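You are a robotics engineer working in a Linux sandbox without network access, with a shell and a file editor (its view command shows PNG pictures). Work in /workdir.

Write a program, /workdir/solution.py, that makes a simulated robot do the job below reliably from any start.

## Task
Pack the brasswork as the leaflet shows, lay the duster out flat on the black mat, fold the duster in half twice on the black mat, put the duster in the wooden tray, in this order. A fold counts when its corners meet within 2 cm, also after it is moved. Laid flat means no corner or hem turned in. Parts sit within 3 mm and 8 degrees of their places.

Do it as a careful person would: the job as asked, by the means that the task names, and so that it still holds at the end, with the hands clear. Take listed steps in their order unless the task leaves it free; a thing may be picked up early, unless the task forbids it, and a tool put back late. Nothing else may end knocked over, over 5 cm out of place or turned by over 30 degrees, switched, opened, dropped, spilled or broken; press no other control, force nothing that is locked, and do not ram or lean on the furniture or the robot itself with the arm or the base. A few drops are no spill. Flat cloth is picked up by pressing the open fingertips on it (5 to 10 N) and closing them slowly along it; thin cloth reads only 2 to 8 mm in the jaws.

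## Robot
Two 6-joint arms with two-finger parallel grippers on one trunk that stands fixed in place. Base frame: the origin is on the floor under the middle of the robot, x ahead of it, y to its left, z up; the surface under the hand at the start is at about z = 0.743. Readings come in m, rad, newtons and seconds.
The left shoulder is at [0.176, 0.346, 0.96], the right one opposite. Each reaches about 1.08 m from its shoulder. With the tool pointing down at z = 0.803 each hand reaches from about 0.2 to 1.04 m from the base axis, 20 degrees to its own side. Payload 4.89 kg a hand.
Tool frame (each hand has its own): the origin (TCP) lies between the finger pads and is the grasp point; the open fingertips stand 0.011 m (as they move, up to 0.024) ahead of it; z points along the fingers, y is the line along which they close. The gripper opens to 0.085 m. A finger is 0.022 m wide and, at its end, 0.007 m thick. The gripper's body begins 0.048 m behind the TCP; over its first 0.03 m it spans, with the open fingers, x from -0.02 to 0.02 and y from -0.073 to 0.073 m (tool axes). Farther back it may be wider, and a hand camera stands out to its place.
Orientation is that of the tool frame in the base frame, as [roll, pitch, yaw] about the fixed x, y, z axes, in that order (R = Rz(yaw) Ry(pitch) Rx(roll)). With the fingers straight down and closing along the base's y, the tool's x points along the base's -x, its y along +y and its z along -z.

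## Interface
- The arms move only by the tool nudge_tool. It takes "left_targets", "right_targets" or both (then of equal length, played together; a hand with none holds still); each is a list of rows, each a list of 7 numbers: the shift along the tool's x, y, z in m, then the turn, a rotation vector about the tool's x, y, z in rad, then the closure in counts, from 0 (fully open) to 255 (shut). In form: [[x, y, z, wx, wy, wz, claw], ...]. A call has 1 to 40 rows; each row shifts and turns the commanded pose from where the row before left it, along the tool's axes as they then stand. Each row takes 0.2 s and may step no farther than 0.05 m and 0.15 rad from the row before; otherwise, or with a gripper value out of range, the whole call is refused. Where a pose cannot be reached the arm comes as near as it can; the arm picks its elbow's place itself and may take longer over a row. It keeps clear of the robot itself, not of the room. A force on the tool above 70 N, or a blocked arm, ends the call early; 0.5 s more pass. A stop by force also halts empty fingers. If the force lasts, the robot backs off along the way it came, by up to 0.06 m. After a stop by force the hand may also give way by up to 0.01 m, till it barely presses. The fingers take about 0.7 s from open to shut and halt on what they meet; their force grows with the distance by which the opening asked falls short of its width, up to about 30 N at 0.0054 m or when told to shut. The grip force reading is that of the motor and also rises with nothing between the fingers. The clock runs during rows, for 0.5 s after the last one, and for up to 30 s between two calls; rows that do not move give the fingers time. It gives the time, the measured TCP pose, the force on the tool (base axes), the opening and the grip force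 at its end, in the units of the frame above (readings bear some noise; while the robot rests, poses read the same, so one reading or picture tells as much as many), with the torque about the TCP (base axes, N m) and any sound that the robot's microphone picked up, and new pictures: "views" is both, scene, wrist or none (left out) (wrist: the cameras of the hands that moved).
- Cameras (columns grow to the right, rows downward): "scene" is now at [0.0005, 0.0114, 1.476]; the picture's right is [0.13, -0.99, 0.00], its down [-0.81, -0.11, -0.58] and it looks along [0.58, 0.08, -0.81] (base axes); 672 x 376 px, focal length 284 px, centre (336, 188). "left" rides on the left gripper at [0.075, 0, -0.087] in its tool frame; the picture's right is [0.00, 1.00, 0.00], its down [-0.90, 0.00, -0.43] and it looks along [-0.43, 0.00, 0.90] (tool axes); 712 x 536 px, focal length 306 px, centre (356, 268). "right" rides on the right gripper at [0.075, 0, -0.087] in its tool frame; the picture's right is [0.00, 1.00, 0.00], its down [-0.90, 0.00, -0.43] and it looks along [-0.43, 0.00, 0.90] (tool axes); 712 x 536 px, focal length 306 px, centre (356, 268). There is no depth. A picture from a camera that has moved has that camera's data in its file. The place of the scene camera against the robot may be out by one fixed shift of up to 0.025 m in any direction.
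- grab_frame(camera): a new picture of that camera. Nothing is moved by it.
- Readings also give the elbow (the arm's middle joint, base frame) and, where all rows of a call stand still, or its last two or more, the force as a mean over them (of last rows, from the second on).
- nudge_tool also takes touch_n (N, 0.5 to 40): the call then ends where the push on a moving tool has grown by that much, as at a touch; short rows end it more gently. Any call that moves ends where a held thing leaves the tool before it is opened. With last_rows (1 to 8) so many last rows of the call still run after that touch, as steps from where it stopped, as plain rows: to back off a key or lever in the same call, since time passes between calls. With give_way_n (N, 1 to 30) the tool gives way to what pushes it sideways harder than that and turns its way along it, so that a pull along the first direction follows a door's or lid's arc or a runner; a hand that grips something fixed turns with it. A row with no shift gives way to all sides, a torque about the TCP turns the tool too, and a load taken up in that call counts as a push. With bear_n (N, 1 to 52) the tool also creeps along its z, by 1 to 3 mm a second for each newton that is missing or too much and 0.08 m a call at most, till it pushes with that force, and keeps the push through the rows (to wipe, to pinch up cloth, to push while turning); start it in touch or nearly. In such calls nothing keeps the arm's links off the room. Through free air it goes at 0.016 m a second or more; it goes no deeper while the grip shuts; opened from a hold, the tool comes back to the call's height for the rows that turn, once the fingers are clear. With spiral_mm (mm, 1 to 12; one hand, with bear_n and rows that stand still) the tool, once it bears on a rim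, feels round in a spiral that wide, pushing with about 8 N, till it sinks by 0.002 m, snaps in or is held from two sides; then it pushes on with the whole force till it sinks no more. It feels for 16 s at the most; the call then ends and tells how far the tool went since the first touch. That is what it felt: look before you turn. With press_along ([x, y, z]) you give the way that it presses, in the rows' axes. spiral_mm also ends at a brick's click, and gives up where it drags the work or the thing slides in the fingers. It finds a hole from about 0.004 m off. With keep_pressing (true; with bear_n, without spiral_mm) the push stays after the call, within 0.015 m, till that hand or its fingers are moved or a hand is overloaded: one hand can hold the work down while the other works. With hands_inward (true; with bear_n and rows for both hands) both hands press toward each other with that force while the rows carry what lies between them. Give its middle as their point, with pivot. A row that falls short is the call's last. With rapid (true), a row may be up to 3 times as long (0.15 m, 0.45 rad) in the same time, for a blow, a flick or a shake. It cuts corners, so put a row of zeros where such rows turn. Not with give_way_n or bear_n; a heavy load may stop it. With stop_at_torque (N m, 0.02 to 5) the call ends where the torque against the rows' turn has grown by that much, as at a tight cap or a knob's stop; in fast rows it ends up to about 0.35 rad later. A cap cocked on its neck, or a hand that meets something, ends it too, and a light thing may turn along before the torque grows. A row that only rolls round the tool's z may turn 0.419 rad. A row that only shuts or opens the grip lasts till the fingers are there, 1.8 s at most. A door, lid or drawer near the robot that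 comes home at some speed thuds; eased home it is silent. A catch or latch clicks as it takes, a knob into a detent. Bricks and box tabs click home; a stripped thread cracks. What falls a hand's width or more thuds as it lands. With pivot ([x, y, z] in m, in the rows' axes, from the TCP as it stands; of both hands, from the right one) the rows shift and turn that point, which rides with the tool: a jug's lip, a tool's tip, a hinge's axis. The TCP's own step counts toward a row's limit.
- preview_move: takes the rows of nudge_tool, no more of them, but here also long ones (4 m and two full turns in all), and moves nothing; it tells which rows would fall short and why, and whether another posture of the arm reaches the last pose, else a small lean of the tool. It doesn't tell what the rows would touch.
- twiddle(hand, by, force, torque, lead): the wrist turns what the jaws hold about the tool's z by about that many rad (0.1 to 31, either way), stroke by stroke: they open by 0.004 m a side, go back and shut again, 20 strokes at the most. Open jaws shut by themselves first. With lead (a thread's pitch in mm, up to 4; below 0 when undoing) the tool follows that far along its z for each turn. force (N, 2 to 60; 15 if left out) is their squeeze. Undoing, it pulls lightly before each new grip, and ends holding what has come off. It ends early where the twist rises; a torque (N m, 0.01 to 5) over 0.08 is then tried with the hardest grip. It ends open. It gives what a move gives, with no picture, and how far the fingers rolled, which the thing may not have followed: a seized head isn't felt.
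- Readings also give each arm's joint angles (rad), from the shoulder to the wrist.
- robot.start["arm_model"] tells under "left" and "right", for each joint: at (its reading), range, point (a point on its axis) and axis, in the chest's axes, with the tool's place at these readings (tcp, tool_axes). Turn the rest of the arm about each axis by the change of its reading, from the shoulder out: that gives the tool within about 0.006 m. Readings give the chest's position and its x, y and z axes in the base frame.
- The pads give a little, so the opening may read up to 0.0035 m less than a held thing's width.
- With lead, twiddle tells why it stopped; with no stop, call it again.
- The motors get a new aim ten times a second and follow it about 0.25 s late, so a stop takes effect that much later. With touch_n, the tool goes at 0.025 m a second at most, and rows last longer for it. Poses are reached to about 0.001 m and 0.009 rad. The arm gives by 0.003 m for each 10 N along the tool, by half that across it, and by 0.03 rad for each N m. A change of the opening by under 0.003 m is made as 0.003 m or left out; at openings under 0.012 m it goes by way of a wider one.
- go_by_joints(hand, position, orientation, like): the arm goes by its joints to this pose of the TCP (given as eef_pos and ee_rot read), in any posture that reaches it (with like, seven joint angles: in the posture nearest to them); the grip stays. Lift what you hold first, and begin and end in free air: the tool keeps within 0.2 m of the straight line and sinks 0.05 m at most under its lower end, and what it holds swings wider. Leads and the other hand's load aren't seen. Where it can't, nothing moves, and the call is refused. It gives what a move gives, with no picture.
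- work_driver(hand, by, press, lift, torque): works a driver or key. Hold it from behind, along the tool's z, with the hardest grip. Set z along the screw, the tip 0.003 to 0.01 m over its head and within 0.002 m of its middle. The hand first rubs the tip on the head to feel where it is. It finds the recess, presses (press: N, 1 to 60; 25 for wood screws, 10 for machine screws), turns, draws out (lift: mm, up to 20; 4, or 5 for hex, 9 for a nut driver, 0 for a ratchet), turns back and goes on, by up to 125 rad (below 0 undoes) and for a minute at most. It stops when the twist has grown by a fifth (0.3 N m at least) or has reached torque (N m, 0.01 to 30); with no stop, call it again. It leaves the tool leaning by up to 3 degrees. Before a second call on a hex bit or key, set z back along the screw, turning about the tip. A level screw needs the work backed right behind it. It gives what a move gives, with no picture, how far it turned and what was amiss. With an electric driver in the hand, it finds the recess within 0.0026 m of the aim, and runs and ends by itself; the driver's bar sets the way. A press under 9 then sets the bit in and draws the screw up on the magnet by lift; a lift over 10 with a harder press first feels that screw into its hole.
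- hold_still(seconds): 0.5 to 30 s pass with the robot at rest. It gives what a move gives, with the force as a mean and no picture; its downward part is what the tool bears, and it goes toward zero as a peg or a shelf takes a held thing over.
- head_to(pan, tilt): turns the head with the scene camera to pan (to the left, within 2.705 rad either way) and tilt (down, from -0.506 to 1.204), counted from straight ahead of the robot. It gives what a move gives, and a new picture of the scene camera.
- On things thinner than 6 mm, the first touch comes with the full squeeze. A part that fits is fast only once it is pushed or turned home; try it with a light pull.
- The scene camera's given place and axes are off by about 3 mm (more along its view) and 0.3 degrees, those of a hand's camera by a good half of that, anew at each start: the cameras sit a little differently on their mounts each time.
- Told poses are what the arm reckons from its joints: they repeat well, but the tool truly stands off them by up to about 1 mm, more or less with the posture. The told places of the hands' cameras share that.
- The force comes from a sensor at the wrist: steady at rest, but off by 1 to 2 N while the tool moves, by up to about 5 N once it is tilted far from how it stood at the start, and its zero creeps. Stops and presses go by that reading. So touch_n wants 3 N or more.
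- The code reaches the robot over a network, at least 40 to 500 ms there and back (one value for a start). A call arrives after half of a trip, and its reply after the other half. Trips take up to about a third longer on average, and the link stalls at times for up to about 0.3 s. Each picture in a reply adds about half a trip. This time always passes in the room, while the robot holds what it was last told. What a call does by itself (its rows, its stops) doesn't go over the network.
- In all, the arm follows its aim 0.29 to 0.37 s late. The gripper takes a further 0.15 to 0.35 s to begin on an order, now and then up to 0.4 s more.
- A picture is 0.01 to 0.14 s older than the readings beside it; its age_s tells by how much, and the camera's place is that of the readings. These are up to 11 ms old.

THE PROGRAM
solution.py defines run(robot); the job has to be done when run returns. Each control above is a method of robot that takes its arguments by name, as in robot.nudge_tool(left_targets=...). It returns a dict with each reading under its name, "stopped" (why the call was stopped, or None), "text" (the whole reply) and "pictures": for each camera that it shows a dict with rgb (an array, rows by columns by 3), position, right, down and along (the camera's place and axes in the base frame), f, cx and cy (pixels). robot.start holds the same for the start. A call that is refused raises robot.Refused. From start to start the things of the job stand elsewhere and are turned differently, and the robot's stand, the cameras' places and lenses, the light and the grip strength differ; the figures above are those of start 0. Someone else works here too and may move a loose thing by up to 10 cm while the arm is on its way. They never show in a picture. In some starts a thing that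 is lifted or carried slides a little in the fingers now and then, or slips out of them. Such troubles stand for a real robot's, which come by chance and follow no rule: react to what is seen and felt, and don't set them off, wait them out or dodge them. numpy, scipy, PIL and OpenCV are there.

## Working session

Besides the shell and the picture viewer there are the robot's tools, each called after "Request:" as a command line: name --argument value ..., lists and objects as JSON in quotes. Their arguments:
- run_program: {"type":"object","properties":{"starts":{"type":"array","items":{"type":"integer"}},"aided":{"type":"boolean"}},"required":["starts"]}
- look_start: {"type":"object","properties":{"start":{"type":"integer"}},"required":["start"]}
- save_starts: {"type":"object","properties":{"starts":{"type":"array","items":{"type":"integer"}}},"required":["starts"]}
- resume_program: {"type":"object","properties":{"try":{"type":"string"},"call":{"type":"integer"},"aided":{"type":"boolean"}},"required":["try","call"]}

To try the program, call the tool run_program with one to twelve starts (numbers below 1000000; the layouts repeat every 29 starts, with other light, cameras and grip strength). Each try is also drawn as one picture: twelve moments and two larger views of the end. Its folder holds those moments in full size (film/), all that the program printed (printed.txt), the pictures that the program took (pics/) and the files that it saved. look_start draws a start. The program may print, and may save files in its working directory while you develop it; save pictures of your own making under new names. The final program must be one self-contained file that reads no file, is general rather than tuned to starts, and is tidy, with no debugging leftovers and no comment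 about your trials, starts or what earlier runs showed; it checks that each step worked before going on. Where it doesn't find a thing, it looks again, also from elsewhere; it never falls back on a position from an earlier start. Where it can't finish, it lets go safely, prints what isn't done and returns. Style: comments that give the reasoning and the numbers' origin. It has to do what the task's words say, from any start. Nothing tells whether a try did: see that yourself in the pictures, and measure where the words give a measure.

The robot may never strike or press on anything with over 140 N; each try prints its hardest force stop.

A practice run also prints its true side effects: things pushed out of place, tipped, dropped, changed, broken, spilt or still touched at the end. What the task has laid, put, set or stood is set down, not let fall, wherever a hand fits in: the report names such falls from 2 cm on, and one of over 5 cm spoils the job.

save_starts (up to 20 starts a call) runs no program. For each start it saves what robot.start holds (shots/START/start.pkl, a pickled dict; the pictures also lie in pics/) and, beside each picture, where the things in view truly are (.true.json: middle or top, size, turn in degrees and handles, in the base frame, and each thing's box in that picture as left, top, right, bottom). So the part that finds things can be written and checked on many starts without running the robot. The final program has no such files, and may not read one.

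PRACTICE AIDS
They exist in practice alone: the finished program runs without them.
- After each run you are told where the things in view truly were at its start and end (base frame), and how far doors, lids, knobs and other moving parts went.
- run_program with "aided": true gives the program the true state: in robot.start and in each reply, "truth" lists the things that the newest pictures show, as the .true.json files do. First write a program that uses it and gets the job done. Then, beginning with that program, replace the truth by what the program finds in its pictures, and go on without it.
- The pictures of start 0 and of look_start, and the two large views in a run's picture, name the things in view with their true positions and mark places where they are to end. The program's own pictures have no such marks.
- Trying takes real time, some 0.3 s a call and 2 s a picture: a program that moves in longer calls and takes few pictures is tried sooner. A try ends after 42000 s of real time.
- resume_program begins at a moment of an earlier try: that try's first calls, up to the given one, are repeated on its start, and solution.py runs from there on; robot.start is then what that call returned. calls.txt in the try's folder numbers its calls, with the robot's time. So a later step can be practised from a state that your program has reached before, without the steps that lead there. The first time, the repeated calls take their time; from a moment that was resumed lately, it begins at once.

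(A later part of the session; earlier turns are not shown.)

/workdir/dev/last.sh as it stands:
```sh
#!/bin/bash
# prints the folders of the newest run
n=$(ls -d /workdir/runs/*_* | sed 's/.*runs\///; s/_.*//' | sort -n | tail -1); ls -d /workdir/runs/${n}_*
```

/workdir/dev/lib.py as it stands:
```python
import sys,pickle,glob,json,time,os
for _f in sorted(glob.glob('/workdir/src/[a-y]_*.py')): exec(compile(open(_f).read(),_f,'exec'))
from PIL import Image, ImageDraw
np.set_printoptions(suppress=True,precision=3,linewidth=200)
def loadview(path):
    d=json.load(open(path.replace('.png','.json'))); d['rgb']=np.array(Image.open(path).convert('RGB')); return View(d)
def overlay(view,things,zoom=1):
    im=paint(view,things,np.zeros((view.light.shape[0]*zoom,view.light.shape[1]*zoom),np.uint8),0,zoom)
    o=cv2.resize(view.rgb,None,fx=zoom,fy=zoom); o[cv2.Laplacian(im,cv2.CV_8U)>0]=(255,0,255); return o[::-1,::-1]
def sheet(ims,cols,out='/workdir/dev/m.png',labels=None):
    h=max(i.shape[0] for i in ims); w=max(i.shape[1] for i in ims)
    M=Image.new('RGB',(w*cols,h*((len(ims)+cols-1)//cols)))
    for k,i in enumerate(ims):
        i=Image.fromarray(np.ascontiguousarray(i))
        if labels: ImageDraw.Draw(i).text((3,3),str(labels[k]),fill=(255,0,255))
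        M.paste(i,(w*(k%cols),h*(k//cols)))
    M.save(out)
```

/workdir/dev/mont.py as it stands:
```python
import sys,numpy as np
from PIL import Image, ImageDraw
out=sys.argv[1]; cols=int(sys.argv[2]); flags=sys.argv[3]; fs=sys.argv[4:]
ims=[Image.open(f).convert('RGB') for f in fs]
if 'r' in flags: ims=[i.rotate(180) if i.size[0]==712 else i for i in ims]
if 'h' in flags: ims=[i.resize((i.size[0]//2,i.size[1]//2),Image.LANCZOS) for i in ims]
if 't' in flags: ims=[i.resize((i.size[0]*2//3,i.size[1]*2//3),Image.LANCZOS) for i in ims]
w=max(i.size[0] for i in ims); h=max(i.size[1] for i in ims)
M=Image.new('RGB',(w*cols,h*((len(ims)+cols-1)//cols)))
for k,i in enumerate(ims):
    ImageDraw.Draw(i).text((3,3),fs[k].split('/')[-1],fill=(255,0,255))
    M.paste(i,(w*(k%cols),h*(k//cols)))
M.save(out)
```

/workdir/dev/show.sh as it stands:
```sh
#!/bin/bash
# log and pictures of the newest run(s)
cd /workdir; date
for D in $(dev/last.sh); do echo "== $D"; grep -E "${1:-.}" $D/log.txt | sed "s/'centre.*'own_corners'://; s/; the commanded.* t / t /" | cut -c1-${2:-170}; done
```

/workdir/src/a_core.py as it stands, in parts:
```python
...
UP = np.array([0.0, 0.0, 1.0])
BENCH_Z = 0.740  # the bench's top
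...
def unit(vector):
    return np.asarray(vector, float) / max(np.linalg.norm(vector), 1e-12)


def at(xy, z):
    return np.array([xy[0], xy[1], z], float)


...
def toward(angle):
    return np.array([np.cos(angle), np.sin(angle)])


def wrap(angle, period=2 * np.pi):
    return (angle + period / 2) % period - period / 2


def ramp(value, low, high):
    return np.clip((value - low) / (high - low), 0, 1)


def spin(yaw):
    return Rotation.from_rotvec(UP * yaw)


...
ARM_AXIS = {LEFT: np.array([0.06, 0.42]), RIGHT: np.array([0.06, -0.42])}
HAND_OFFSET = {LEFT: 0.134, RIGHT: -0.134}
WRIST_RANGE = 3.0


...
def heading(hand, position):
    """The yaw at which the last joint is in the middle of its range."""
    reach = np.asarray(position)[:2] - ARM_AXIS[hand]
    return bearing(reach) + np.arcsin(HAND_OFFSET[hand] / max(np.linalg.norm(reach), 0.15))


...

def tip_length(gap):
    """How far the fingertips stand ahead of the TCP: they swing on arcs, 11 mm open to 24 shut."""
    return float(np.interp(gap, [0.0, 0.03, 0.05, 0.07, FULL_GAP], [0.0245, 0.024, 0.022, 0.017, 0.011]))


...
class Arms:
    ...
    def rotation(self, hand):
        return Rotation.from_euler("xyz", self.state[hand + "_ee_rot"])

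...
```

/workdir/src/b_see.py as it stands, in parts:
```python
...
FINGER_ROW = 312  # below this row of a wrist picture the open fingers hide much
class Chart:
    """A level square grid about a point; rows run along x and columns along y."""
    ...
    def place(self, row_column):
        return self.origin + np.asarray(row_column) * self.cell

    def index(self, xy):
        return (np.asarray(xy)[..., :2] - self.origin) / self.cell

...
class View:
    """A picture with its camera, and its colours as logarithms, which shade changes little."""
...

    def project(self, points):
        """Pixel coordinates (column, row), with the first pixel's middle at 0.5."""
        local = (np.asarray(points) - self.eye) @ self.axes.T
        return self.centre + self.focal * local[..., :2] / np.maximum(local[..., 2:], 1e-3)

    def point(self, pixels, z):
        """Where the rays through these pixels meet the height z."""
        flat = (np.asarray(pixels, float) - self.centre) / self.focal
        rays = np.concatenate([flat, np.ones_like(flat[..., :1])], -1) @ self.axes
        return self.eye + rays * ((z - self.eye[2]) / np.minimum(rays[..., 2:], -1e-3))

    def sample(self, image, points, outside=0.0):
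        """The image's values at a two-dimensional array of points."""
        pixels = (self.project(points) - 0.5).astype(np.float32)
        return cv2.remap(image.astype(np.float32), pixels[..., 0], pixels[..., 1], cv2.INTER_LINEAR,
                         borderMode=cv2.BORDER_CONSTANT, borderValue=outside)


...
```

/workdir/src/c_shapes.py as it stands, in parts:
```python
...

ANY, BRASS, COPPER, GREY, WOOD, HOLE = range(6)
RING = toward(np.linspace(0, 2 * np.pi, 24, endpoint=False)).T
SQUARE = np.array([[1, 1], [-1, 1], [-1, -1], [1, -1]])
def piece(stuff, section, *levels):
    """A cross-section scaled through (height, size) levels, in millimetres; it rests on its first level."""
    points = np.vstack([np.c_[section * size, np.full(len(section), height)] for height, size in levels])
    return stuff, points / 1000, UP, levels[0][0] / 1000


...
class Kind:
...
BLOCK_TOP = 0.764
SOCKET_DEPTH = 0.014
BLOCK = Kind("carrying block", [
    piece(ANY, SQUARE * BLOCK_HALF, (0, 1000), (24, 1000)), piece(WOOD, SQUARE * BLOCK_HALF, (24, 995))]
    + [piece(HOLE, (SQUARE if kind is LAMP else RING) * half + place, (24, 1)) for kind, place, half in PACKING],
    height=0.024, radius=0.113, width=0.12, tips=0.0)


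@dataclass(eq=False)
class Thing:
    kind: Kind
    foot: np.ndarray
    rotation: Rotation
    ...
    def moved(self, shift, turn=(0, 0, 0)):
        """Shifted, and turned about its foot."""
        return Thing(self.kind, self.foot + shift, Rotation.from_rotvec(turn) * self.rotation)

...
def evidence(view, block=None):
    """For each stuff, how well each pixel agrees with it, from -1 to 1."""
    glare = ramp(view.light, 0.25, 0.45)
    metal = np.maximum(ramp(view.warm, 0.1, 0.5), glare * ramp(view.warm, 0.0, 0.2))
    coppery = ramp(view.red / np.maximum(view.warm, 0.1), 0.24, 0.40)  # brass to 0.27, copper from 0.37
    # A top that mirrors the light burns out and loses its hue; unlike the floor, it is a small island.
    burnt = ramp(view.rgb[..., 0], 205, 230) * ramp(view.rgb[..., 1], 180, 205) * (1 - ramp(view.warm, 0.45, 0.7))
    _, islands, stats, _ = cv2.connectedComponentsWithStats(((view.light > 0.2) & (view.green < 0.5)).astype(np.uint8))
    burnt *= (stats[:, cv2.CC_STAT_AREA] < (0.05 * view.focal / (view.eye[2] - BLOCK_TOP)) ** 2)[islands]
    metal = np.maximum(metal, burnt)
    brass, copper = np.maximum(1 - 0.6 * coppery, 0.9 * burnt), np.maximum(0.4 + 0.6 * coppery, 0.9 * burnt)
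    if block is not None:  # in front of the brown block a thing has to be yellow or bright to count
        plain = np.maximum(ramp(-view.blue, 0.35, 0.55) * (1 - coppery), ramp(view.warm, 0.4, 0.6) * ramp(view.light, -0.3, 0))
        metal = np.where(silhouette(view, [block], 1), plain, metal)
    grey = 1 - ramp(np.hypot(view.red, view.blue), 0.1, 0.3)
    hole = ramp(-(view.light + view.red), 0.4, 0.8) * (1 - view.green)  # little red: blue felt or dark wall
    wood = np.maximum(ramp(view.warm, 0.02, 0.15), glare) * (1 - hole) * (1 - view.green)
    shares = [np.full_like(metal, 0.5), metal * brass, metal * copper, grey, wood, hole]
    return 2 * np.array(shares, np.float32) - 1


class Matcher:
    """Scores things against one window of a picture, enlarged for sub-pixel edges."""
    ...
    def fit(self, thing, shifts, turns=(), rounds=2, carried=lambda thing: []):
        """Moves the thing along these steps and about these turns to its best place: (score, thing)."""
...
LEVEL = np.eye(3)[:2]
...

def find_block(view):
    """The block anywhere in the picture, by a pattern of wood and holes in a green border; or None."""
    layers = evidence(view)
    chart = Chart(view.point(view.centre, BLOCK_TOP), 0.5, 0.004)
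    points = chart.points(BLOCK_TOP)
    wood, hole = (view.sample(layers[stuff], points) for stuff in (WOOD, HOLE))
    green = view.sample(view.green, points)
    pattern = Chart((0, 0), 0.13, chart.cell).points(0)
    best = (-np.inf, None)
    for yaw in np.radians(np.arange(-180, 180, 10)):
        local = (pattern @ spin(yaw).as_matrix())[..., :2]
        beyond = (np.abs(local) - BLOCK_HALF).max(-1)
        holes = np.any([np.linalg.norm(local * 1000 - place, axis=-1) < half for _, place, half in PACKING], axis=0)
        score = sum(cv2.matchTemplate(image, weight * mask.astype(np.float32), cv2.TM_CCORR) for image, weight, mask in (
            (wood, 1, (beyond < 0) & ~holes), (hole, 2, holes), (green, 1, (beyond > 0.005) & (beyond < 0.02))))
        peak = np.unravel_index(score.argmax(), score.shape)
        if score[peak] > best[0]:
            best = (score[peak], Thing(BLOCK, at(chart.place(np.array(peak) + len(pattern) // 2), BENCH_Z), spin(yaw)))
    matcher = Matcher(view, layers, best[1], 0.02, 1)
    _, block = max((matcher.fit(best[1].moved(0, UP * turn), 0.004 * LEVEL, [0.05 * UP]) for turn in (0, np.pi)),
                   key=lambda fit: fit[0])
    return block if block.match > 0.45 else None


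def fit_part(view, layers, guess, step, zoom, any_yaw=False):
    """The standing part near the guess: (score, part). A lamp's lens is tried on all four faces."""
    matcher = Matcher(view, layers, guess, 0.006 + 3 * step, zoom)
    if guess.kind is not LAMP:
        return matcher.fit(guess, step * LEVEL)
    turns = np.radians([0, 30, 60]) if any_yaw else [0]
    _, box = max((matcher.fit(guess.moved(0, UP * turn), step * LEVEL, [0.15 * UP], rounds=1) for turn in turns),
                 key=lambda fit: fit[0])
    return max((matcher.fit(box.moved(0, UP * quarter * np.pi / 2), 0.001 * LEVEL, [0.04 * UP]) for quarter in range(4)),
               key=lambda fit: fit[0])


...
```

```bash
cd /workdir; dev/show.sh . 230; D=$(dev/last.sh); ls $D/pics | grep png | tr '\n' ' '
```

```text
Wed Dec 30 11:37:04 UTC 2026
== /workdir/runs/013_start0
  #1 grab_frame {'camera': 'scene'}
DUSTER start [578, 236, 744] [577, -143, 744] [574, -157, 744] [581, 224, 745] top 0.763 open 0.51
  #2 nudge_tool  L[22] [0.5445 0.218  0.7673] F[-0.6, 0.6, 0.1] gap 0.0622 R[22] [ 0.5445 -0.1313  0.761 ] F[0.0, -0.5, 0.2] gap 0.0777 t=76.2
  #3 nudge_tool {'bear_n': 6} L[8] [0.5445 0.2184 0.7628] F[-1.8, 0.2, 5.1] gap 0.0625 R[8] [ 0.5449 -0.1309  0.759 ] F[-2.2, -1.4, 6.7] gap 0.0784 t=79.0
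left torque [0.16, -0.04, 0.02] F [-1.1, 0.53, 4.01]
right torque [-0.24, -0.07, -0.08] F [-1.73, -0.89, 5.05]
  #4 nudge_tool {'bear_n': 6, 'views': 'wrist'} L[6] [0.545  0.2048 0.7683] F[-2.1, 1.8, 7.4] gap 0.0314 R[6] [ 0.5449 -0.1172  0.7683] F[-1.9, -8.7, 10.6] gap 0.0385 t=81.8
left torque [-0.02, 0.04, -0.01]
right torque [-0.27, 0.04, -0.08]
  #5 nudge_tool {'bear_n': 6, 'views': 'wrist'} L[6] [0.5454 0.1978 0.7693] F[0.6, 4.2, 5.0] gap 0.0022 R[6] [ 0.5444 -0.1046  0.7698] F[0.5, -3.8, 2.6] gap 0.0037 t=85.0
left torque [-0.24, -0.02, 0.0]
right torque [0.24, 0.03, -0.01]
  #6 nudge_tool  L[2] [0.5454 0.1978 0.7693] F[0.5, 4.1, 5.0] gap 0.0022 R[2] [ 0.5444 -0.1046  0.7698] F[0.8, -3.3, 2.5] gap 0.0037 t=86.9
DUSTER grasped [577, 193, 744] [570, -108, 744] [566, -108, 745] [575, 200, 753] top 0.775 open 0.44
  #7 nudge_tool {'views': 'both'} L[5] [0.5448 0.1769 0.827 ] F[-0.6, 1.8, -0.5] gap 0.0019 R[5] [ 0.5447 -0.0842  0.8293] F[0.2, -2.0, -0.8] gap 0.0037 t=89.1
DUSTER lifted [578, 168, 805] [570, -78, 787] [569, -86, 804] [576, 176, 816] top 0.835 open 0.4
  #8 nudge_tool  L[6] [0.5442 0.2174 0.775 ] F[0.0, -13.5, 1.0] gap 0.0022 R[6] [ 0.5447 -0.1356  0.7781] F[0.6, 12.6, 1.9] gap 0.0037 t=92.0
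  #9 nudge_tool  L[2] [0.5431 0.2139 0.7748] F[0.0, 1.4, 0.1] gap 0.0300 R[2] [ 0.5448 -0.1327  0.7785] F[0.5, -1.8, -0.4] gap 0.0296 t=95.5
  #10 nudge_tool  L[3] [0.5445 0.2523 0.7859] F[0.2, 1.4, 0.5] gap 0.0300 R[3] [ 0.5448 -0.1686  0.7885] F[0.1, -2.0, -0.7] gap 0.0296 t=97.1
  #11 grab_frame {'camera': 'scene'}
DUSTER down [581, 212, 744] [567, -113, 744] [573, -140, 744] [596, 187, 744] top 0.776 open 0.47
  #12 nudge_tool  L[20] [0.3994 0.1895 0.771 ] F[0.4, -0.2, 0.8] gap 0.0474 R[20] [ 0.4095 -0.1103  0.7667] F[-0.6, -0.1, 0.1] gap 0.0677 t=102.8
  #13 nudge_tool {'bear_n': 6} L[8] [0.4001 0.1894 0.7659] F[-0.7, 0.1, 6.1] gap 0.0477 R[8] [ 0.41   -0.1097  0.7614] F[-0.3, -1.0, 6.0] gap 0.0681 t=105.5
left torque [0.04, 0.16, -0.03] F [-0.26, 0.31, 3.82]
right torque [0.07, 0.06, 0.03] F [-0.23, -0.51, 3.86]
  #14 nudge_tool {'bear_n': 6, 'views': 'wrist'} L[6] [0.4075 0.1892 0.7685] F[-6.5, -0.1, 7.2] gap 0.0244 R[6] [ 0.4232 -0.1101  0.7678] F[-7.7, 0.3, 10.3] gap 0.0348 t=107.7
left torque [-0.02, 0.18, 0.03]
right torque [0.03, 0.32, -0.03]
  #15 nudge_tool {'bear_n': 6, 'views': 'wrist'} L[6] [0.4134 0.1888 0.7672] F[-1.6, 1.8, 1.9] gap 0.0000 R[6] [ 0.4336 -0.1105  0.7683] F[-2.0, -1.9, 3.2] gap 0.0041 t=111.0
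left torque [-0.09, -0.15, -0.04]
right torque [0.11, -0.13, 0.08]
  #16 nudge_tool  L[2] [0.4134 0.1888 0.7672] F[-1.9, 2.2, 3.0] gap 0.0000 R[2] [ 0.4336 -0.1105  0.7684] F[-1.6, -1.6, 3.2] gap 0.0041 t=112.9
DUSTER grasped [581, 212, 744] [566, -115, 744] [564, -149, 744] [596, 187, 744] top 0.777 open 0.45
  #17 nudge_tool {'views': 'both'} L[5] [0.4335 0.1894 0.8268] F[-0.4, 0.6, -1.1] gap 0.0000 R[5] [ 0.4533 -0.1104  0.8265] F[-0.2, -0.9, -1.1] gap 0.0022 t=114.9
DUSTER lifted [581, 212, 744] [566, -115, 744] [564, -149, 744] [596, 187, 744] top 0.826 open 0.42
037_right.png 038_scene.png 042_left.png 042_right.png 044_left.png 044_right.png 047_left.png 047_right.png 047_scene.png 052_scene.png 056_left.png 056_right.png 057_left.png 057_right.png 060_left.png 060_right.png 060_scene.png 
```

```bash
cd /workdir; D=runs/013_start0/pics; python dev/mont.py dev/m.png 4 rt $D/{042,044,047}_left.png $D/047_scene.png $D/{042,044,047}_right.png $D/052_scene.png $D/{056,060}_left.png $D/{056,060}_right.png
```

```text
(no output)
```

View /workdir/dev/m.png

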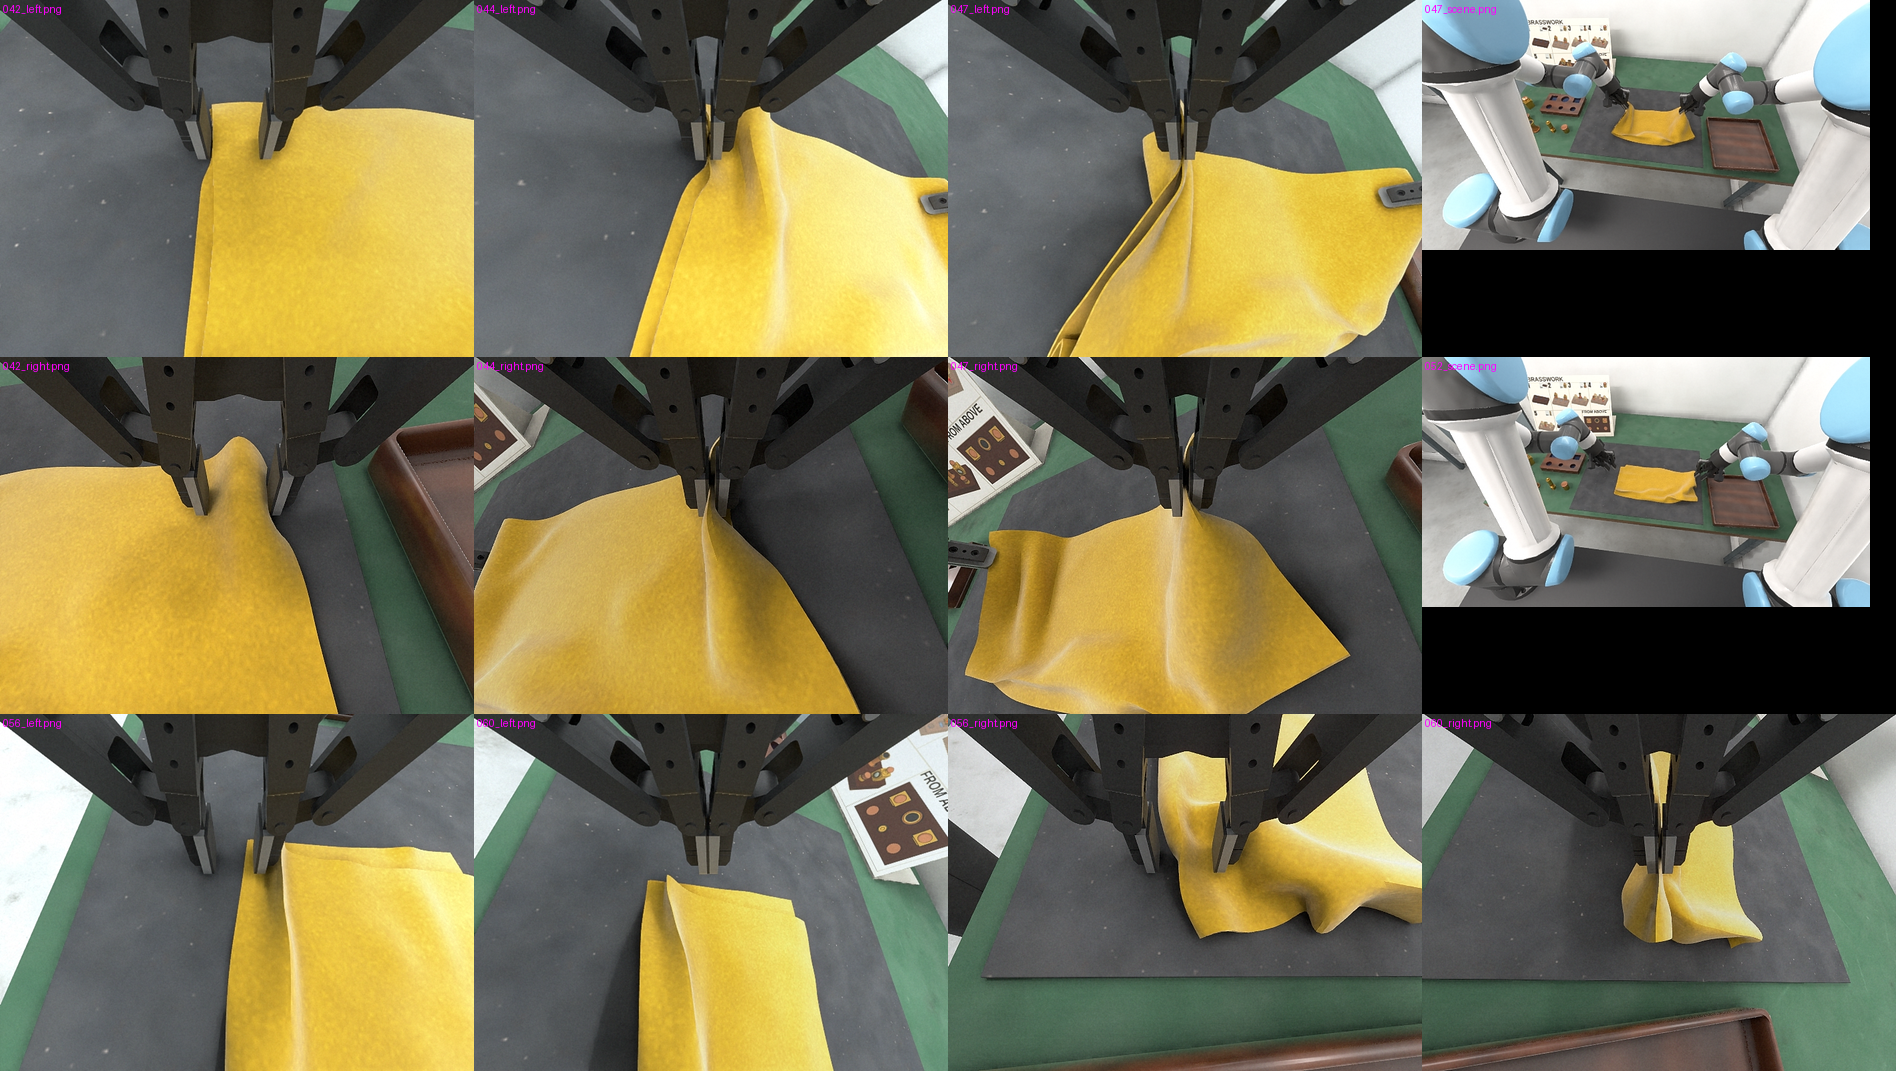

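```bash
cd /workdir; python - <<'E'
import re
p='src/a_core.py'; s=open(p).read()
s=s.replace('''def tip_length(gap):''','''def spare_reach(hand, position, rotation):
    """How much farther the arm could stretch. Upper arm and forearm are 0.816 m together; from
    their end a 0.1 m link leads to the tool's axis, 0.242 m behind the TCP."""
    pointing = rotation.apply(UP)
    wrist = position - 0.242 * pointing
    forward = at(toward(heading(hand, wrist)), 0)
    end = wrist - 0.1 * unit(np.cross(pointing, np.cross(UP, forward))) - at(ARM_AXIS[hand], SHOULDER_Z)
    return 0.816 - np.hypot(end @ forward, end[2])


def tip_length(gap):''')
s=s.replace('''WRIST_RANGE = 3.0
''','''SHOULDER_Z = 0.96
WRIST_RANGE = 3.0
''')
open(p,'w').write(s)

p='src/b_see.py'; s=open(p).read()
s=s.replace('''
    def project(self, points):''','''        self.yellow = ramp(-self.blue, 0.3, 0.5) * ramp(self.red, -0.15, -0.05)

    def project(self, points):''')
open(p,'w').write(s)

p='src/c_shapes.py'; s=open(p).read()
s=s.replace("ANY, BRASS, COPPER, GREY, WOOD, HOLE = range(6)","ANY, BRASS, COPPER, GREY, WOOD, HOLE, BENCH, DARK, BROWN = range(9)")
s=s.replace("SOCKET_DEPTH = 0.014","SOCKET_DEPTH = 0.016")
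s=s.replace('''    height=0.024, radius=0.113, width=0.12, tips=0.0)
''','''    height=0.024, radius=0.113, width=0.12, tips=0.0)
MAT_HALF = np.array([0.210, 0.280])
MAT = Kind("black mat", [piece(DARK, SQUARE * MAT_HALF, (3, 1000))], height=0.003, radius=0.35, width=0.42, tips=0.0)
TRAY_HALF = np.array([0.125, 0.125])
TRAY = Kind("wooden tray", [piece(BROWN, SQUARE * TRAY_HALF, (0, 1000), (28, 1000))],
            height=0.028, radius=0.177, width=0.25, tips=0.0)
''')
s=s.replace('''    shares = [np.full_like(metal, 0.5), metal * brass, metal * copper, grey, wood, hole]
''','''    dark, brown = grey * (1 - ramp(view.light, 0.05, 0.3)), ramp(view.red, 0.0, 0.1) * (1 - glare)
    shares = [np.full_like(metal, 0.5), metal * brass, metal * copper, grey, wood, hole]
    # The duster may lie over the bench, the mat and the tray: where it does, nothing is known of them.
    shares += [share + view.yellow * (0.5 - share) for share in (view.green, dark, brown)]
''')
a=s.index('def find_block(view):'); b=s.index('def fit_part(')
s=s[:a]+'''def find_flat(view, kind, yaws):
    """The block, the mat or the tray anywhere in the picture, by its top in a border of bench; or None."""
    layers = evidence(view)
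    layers[:, FINGER_ROW:] = 0
    chart = Chart(view.point([view.centre[0], FINGER_ROW / 2], BENCH_Z), 0.7, 0.003 + kind.radius / 100)
    pattern = Chart((0, 0), kind.radius + 0.03, chart.cell)
    points = chart.points(BENCH_Z + kind.height)
    plans = {stuff: view.sample(layers[stuff], points) for stuff in {BENCH, *(p[0] for p in kind.pieces)} - {ANY}}
    best = (-np.inf, None)
    for yaw in yaws:
        stuffs = np.zeros((pattern.size,) * 2, np.uint8)
        for stuff, corners, _, _ in kind.pieces:
            cells = np.round(pattern.index(spin(yaw).apply(corners))[:, ::-1]).astype(np.int32)
            cv2.fillConvexPoly(stuffs, cv2.convexHull(cells), stuff)
        away = cv2.distanceTransform((stuffs == 0).astype(np.uint8), cv2.DIST_L2, 3) * chart.cell
        stuffs[(away > 0.005) & (away < 0.022)] = BENCH
        score = sum(cv2.matchTemplate(plan, (stuffs == stuff).astype(np.float32), cv2.TM_CCORR) for stuff, plan in plans.items())
        peak = np.unravel_index(score.argmax(), score.shape)
        if score[peak] > best[0]:
            best = (score[peak], Thing(kind, at(chart.place(np.array(peak) + pattern.size // 2), BENCH_Z), spin(yaw)))
    matcher = Matcher(view, layers, best[1], 0.02, 1)
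    turns = (0, np.pi) if kind is BLOCK else (0,)
    _, thing = max((matcher.fit(best[1].moved(0, UP * turn), 0.004 * LEVEL, [0.04 * UP]) for turn in turns),
                   key=lambda fit: fit[0])
    return thing if thing.match > 0.45 else None


def find_block(view):
    return find_flat(view, BLOCK, np.radians(np.arange(-180, 180, 10)))


'''+s[b:]
open(p,'w').write(s)
E
cat > dev/t3.py <<'E'
exec(open('/workdir/dev/lib.py').read())
def err(t,T,key):
    return None if t is None else (np.round((t.foot-T[key])[:2]*1000,1), round(np.degrees(wrap(t.yaw-np.radians(T['yaw']),np.pi/2)),1), round(t.match,2))
for f in sorted(glob.glob('runs/012_*/*.pkl')):
    d=pickle.load(open(f,'rb')); v=View(d['pic']); T={t['name']:t for t in d['truth']}
    t0=time.time(); m=find_flat(v,MAT,np.radians(np.arange(-20,21,5))); t=find_flat(v,TRAY,np.radians(np.arange(-40,46,10)))
    print(f[5:], err(m,T['black mat'],'top'), err(t,T['brass tray'],'top') if 'brass tray' in T else t and t.match, round(time.time()-t0,1))
for f in sorted(glob.glob('runs/010_*/survey*.pkl')):
    d=pickle.load(open(f,'rb')); v=View(d['pic']); T={t['name']:t for t in d['truth']}
    b=find_block(v); print(f[9:],err(b,T['carrying block'],'centre'), b and round(b.yaw,2), end=' | ')
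E
python dev/t3.py
```

```text
012_start31/cloth.pkl (array([ 3.6, -0.5]), np.float64(-0.0), np.float32(0.96)) (array([2.9, 0.9]), np.float64(-1.7), np.float32(0.89)) 0.2
012_start31/cloth2.pkl (array([6. , 4.3]), np.float64(-0.2), np.float32(0.45)) (array([7. , 3.4]), np.float64(-0.2), np.float32(0.92)) 0.2
012_start31/high.pkl (array([ 6.1, -1.7]), np.float64(-0.2), np.float32(0.95)) (array([ 5.2, -2.4]), np.float64(-0.3), np.float32(0.91)) 0.2
012_start31/mat.pkl (array([ 4.4, -1.3]), np.float64(-0.2), np.float32(0.95)) (array([ 4.8, -2.2]), np.float64(-0.3), np.float32(0.91)) 0.2
012_start38/cloth.pkl (array([1. , 2.1]), np.float64(-0.2), np.float32(0.92)) (array([82.9,  0.8]), np.float64(-0.4), np.float32(0.47)) 0.2
012_start38/cloth2.pkl None (array([-2.8,  0.8]), np.float64(-0.1), np.float32(0.85)) 0.2
012_start38/high.pkl (array([1.2, 1.6]), np.float64(-0.2), np.float32(0.95)) (array([-25.2,   0.2]), np.float64(0.7), np.float32(0.93)) 0.2
012_start38/mat.pkl (array([0.7, 0.9]), np.float64(-0.2), np.float32(0.96)) (array([1.1, 0.3]), np.float64(-0.1), np.float32(0.85)) 0.2
012_start40/cloth.pkl (array([-2.7, -5.5]), np.float64(-0.4), np.float32(0.95)) (array([-1.9, -2.4]), np.float64(0.2), np.float32(0.92)) 0.2
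012_start40/cloth2.pkl (array([-2.6, -3.6]), np.float64(-0.4), np.float32(0.96)) (array([-1.1, -2.9]), np.float64(0.1), np.float32(0.91)) 0.2
012_start40/high.pkl (array([ 1. , -4.8]), np.float64(-0.3), np.float32(0.95)) (array([-0.5, -4.3]), np.float64(-0.4), np.float32(0.91)) 0.2
012_start40/mat.pkl (array([-0.8, -5. ]), np.float64(0.0), np.float32(0.94)) (array([-0.2, -4.9]), np.float64(-0.1), np.float32(0.91)) 0.2
012_start52/cloth.pkl (array([1.6, 0.6]), np.float64(0.1), np.float32(0.98)) (array([3.6, 1.2]), np.float64(0.1), np.float32(0.84)) 0.2
012_start52/cloth2.pkl (array([2.1, 1.5]), np.float64(-0.0), np.float32(0.97)) (array([2.1, 1.6]), np.float64(-0.2), np.float32(0.84)) 0.2
012_start52/high.pkl (array([2.6, 0.7]), np.float64(0.0), np.float32(0.89)) (array([2.2, 2. ]), np.float64(-0.2), np.float32(0.83)) 0.2
012_start52/mat.pkl (array([2.1, 1.3]), np.float64(0.1), np.float32(0.93)) (array([1.8, 1. ]), np.float64(-0.1), np.float32(0.83)) 0.2
start30/survey.pkl None None | start30/survey2.pkl (array([-1. ,  0.7]), np.float64(0.1), np.float32(0.91)) 0.0 | start31/survey.pkl (array([-1.4, -0.7]), np.float64(0.2), np.float32(0.57)) 0.0 | start31/survey2.pkl (array([-0.3, -0.3]), np.float64(0.0), np.float32(0.9)) 0.0 | start32/survey.pkl None None | start32/survey2.pkl (array([-1.1,  1.1]), np.float64(0.2), np.float32(0.89)) 0.0 | start33/survey.pkl (array([2.2, 0.3]), np.float64(-0.1), np.float32(0.89)) -0.0 | start33/survey2.pkl (array([2.4, 1.3]), np.float64(0.2), np.float32(0.92)) 0.0 | start34/survey.pkl None None | start34/survey2.pkl (array([0.7, 0.7]), np.float64(-0.2), np.float32(0.94)) -0.0 | start35/survey.pkl (array([-1. ,  3.9]), np.float64(-0.1), np.float32(0.91)) -0.0 | start35/survey2.pkl (array([-0.6,  4.1]), np.float64(0.1), np.float32(0.93)) 0.0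 | start36/survey.pkl None None | start36/survey2.pkl (array([ 2.5, -0.2]), np.float64(-0.0), np.float32(0.94)) -0.0 | start37/survey.pkl (array([-1. ,  0.7]), np.float64(-0.0), np.float32(0.59)) -0.0 | start37/survey2.pkl (array([-0.6,  0.6]), np.float64(-0.1), np.float32(0.95)) -0.0 | start38/survey.pkl (array([-1.4, -0.8]), np.float64(0.4), np.float32(0.9)) 0.01 | start38/survey2.pkl (array([-0.8, -0.2]), np.float64(-0.1), np.float32(0.89)) -0.0 | start39/survey.pkl (array([-3.3,  2.1]), np.float64(0.3), np.float32(0.59)) 0.0 | start39/survey2.pkl (array([-3. ,  1.5]), np.float64(0.2), np.float32(0.93)) 0.0 | start40/survey.pkl None None | start40/survey2.pkl (array([ 0.4, -1.1]), np.float64(0.3), np.float32(0.9)) 0.0 | start41/survey.pkl (array([-0.7, -1.4]), np.float64(-0.0), np.float32(0.57)) -0.0 | start41/survey2.pkl (array([-0.2, -1.3]), np.float64(0.0), np.float32(0.9)) 0.0 | 
```

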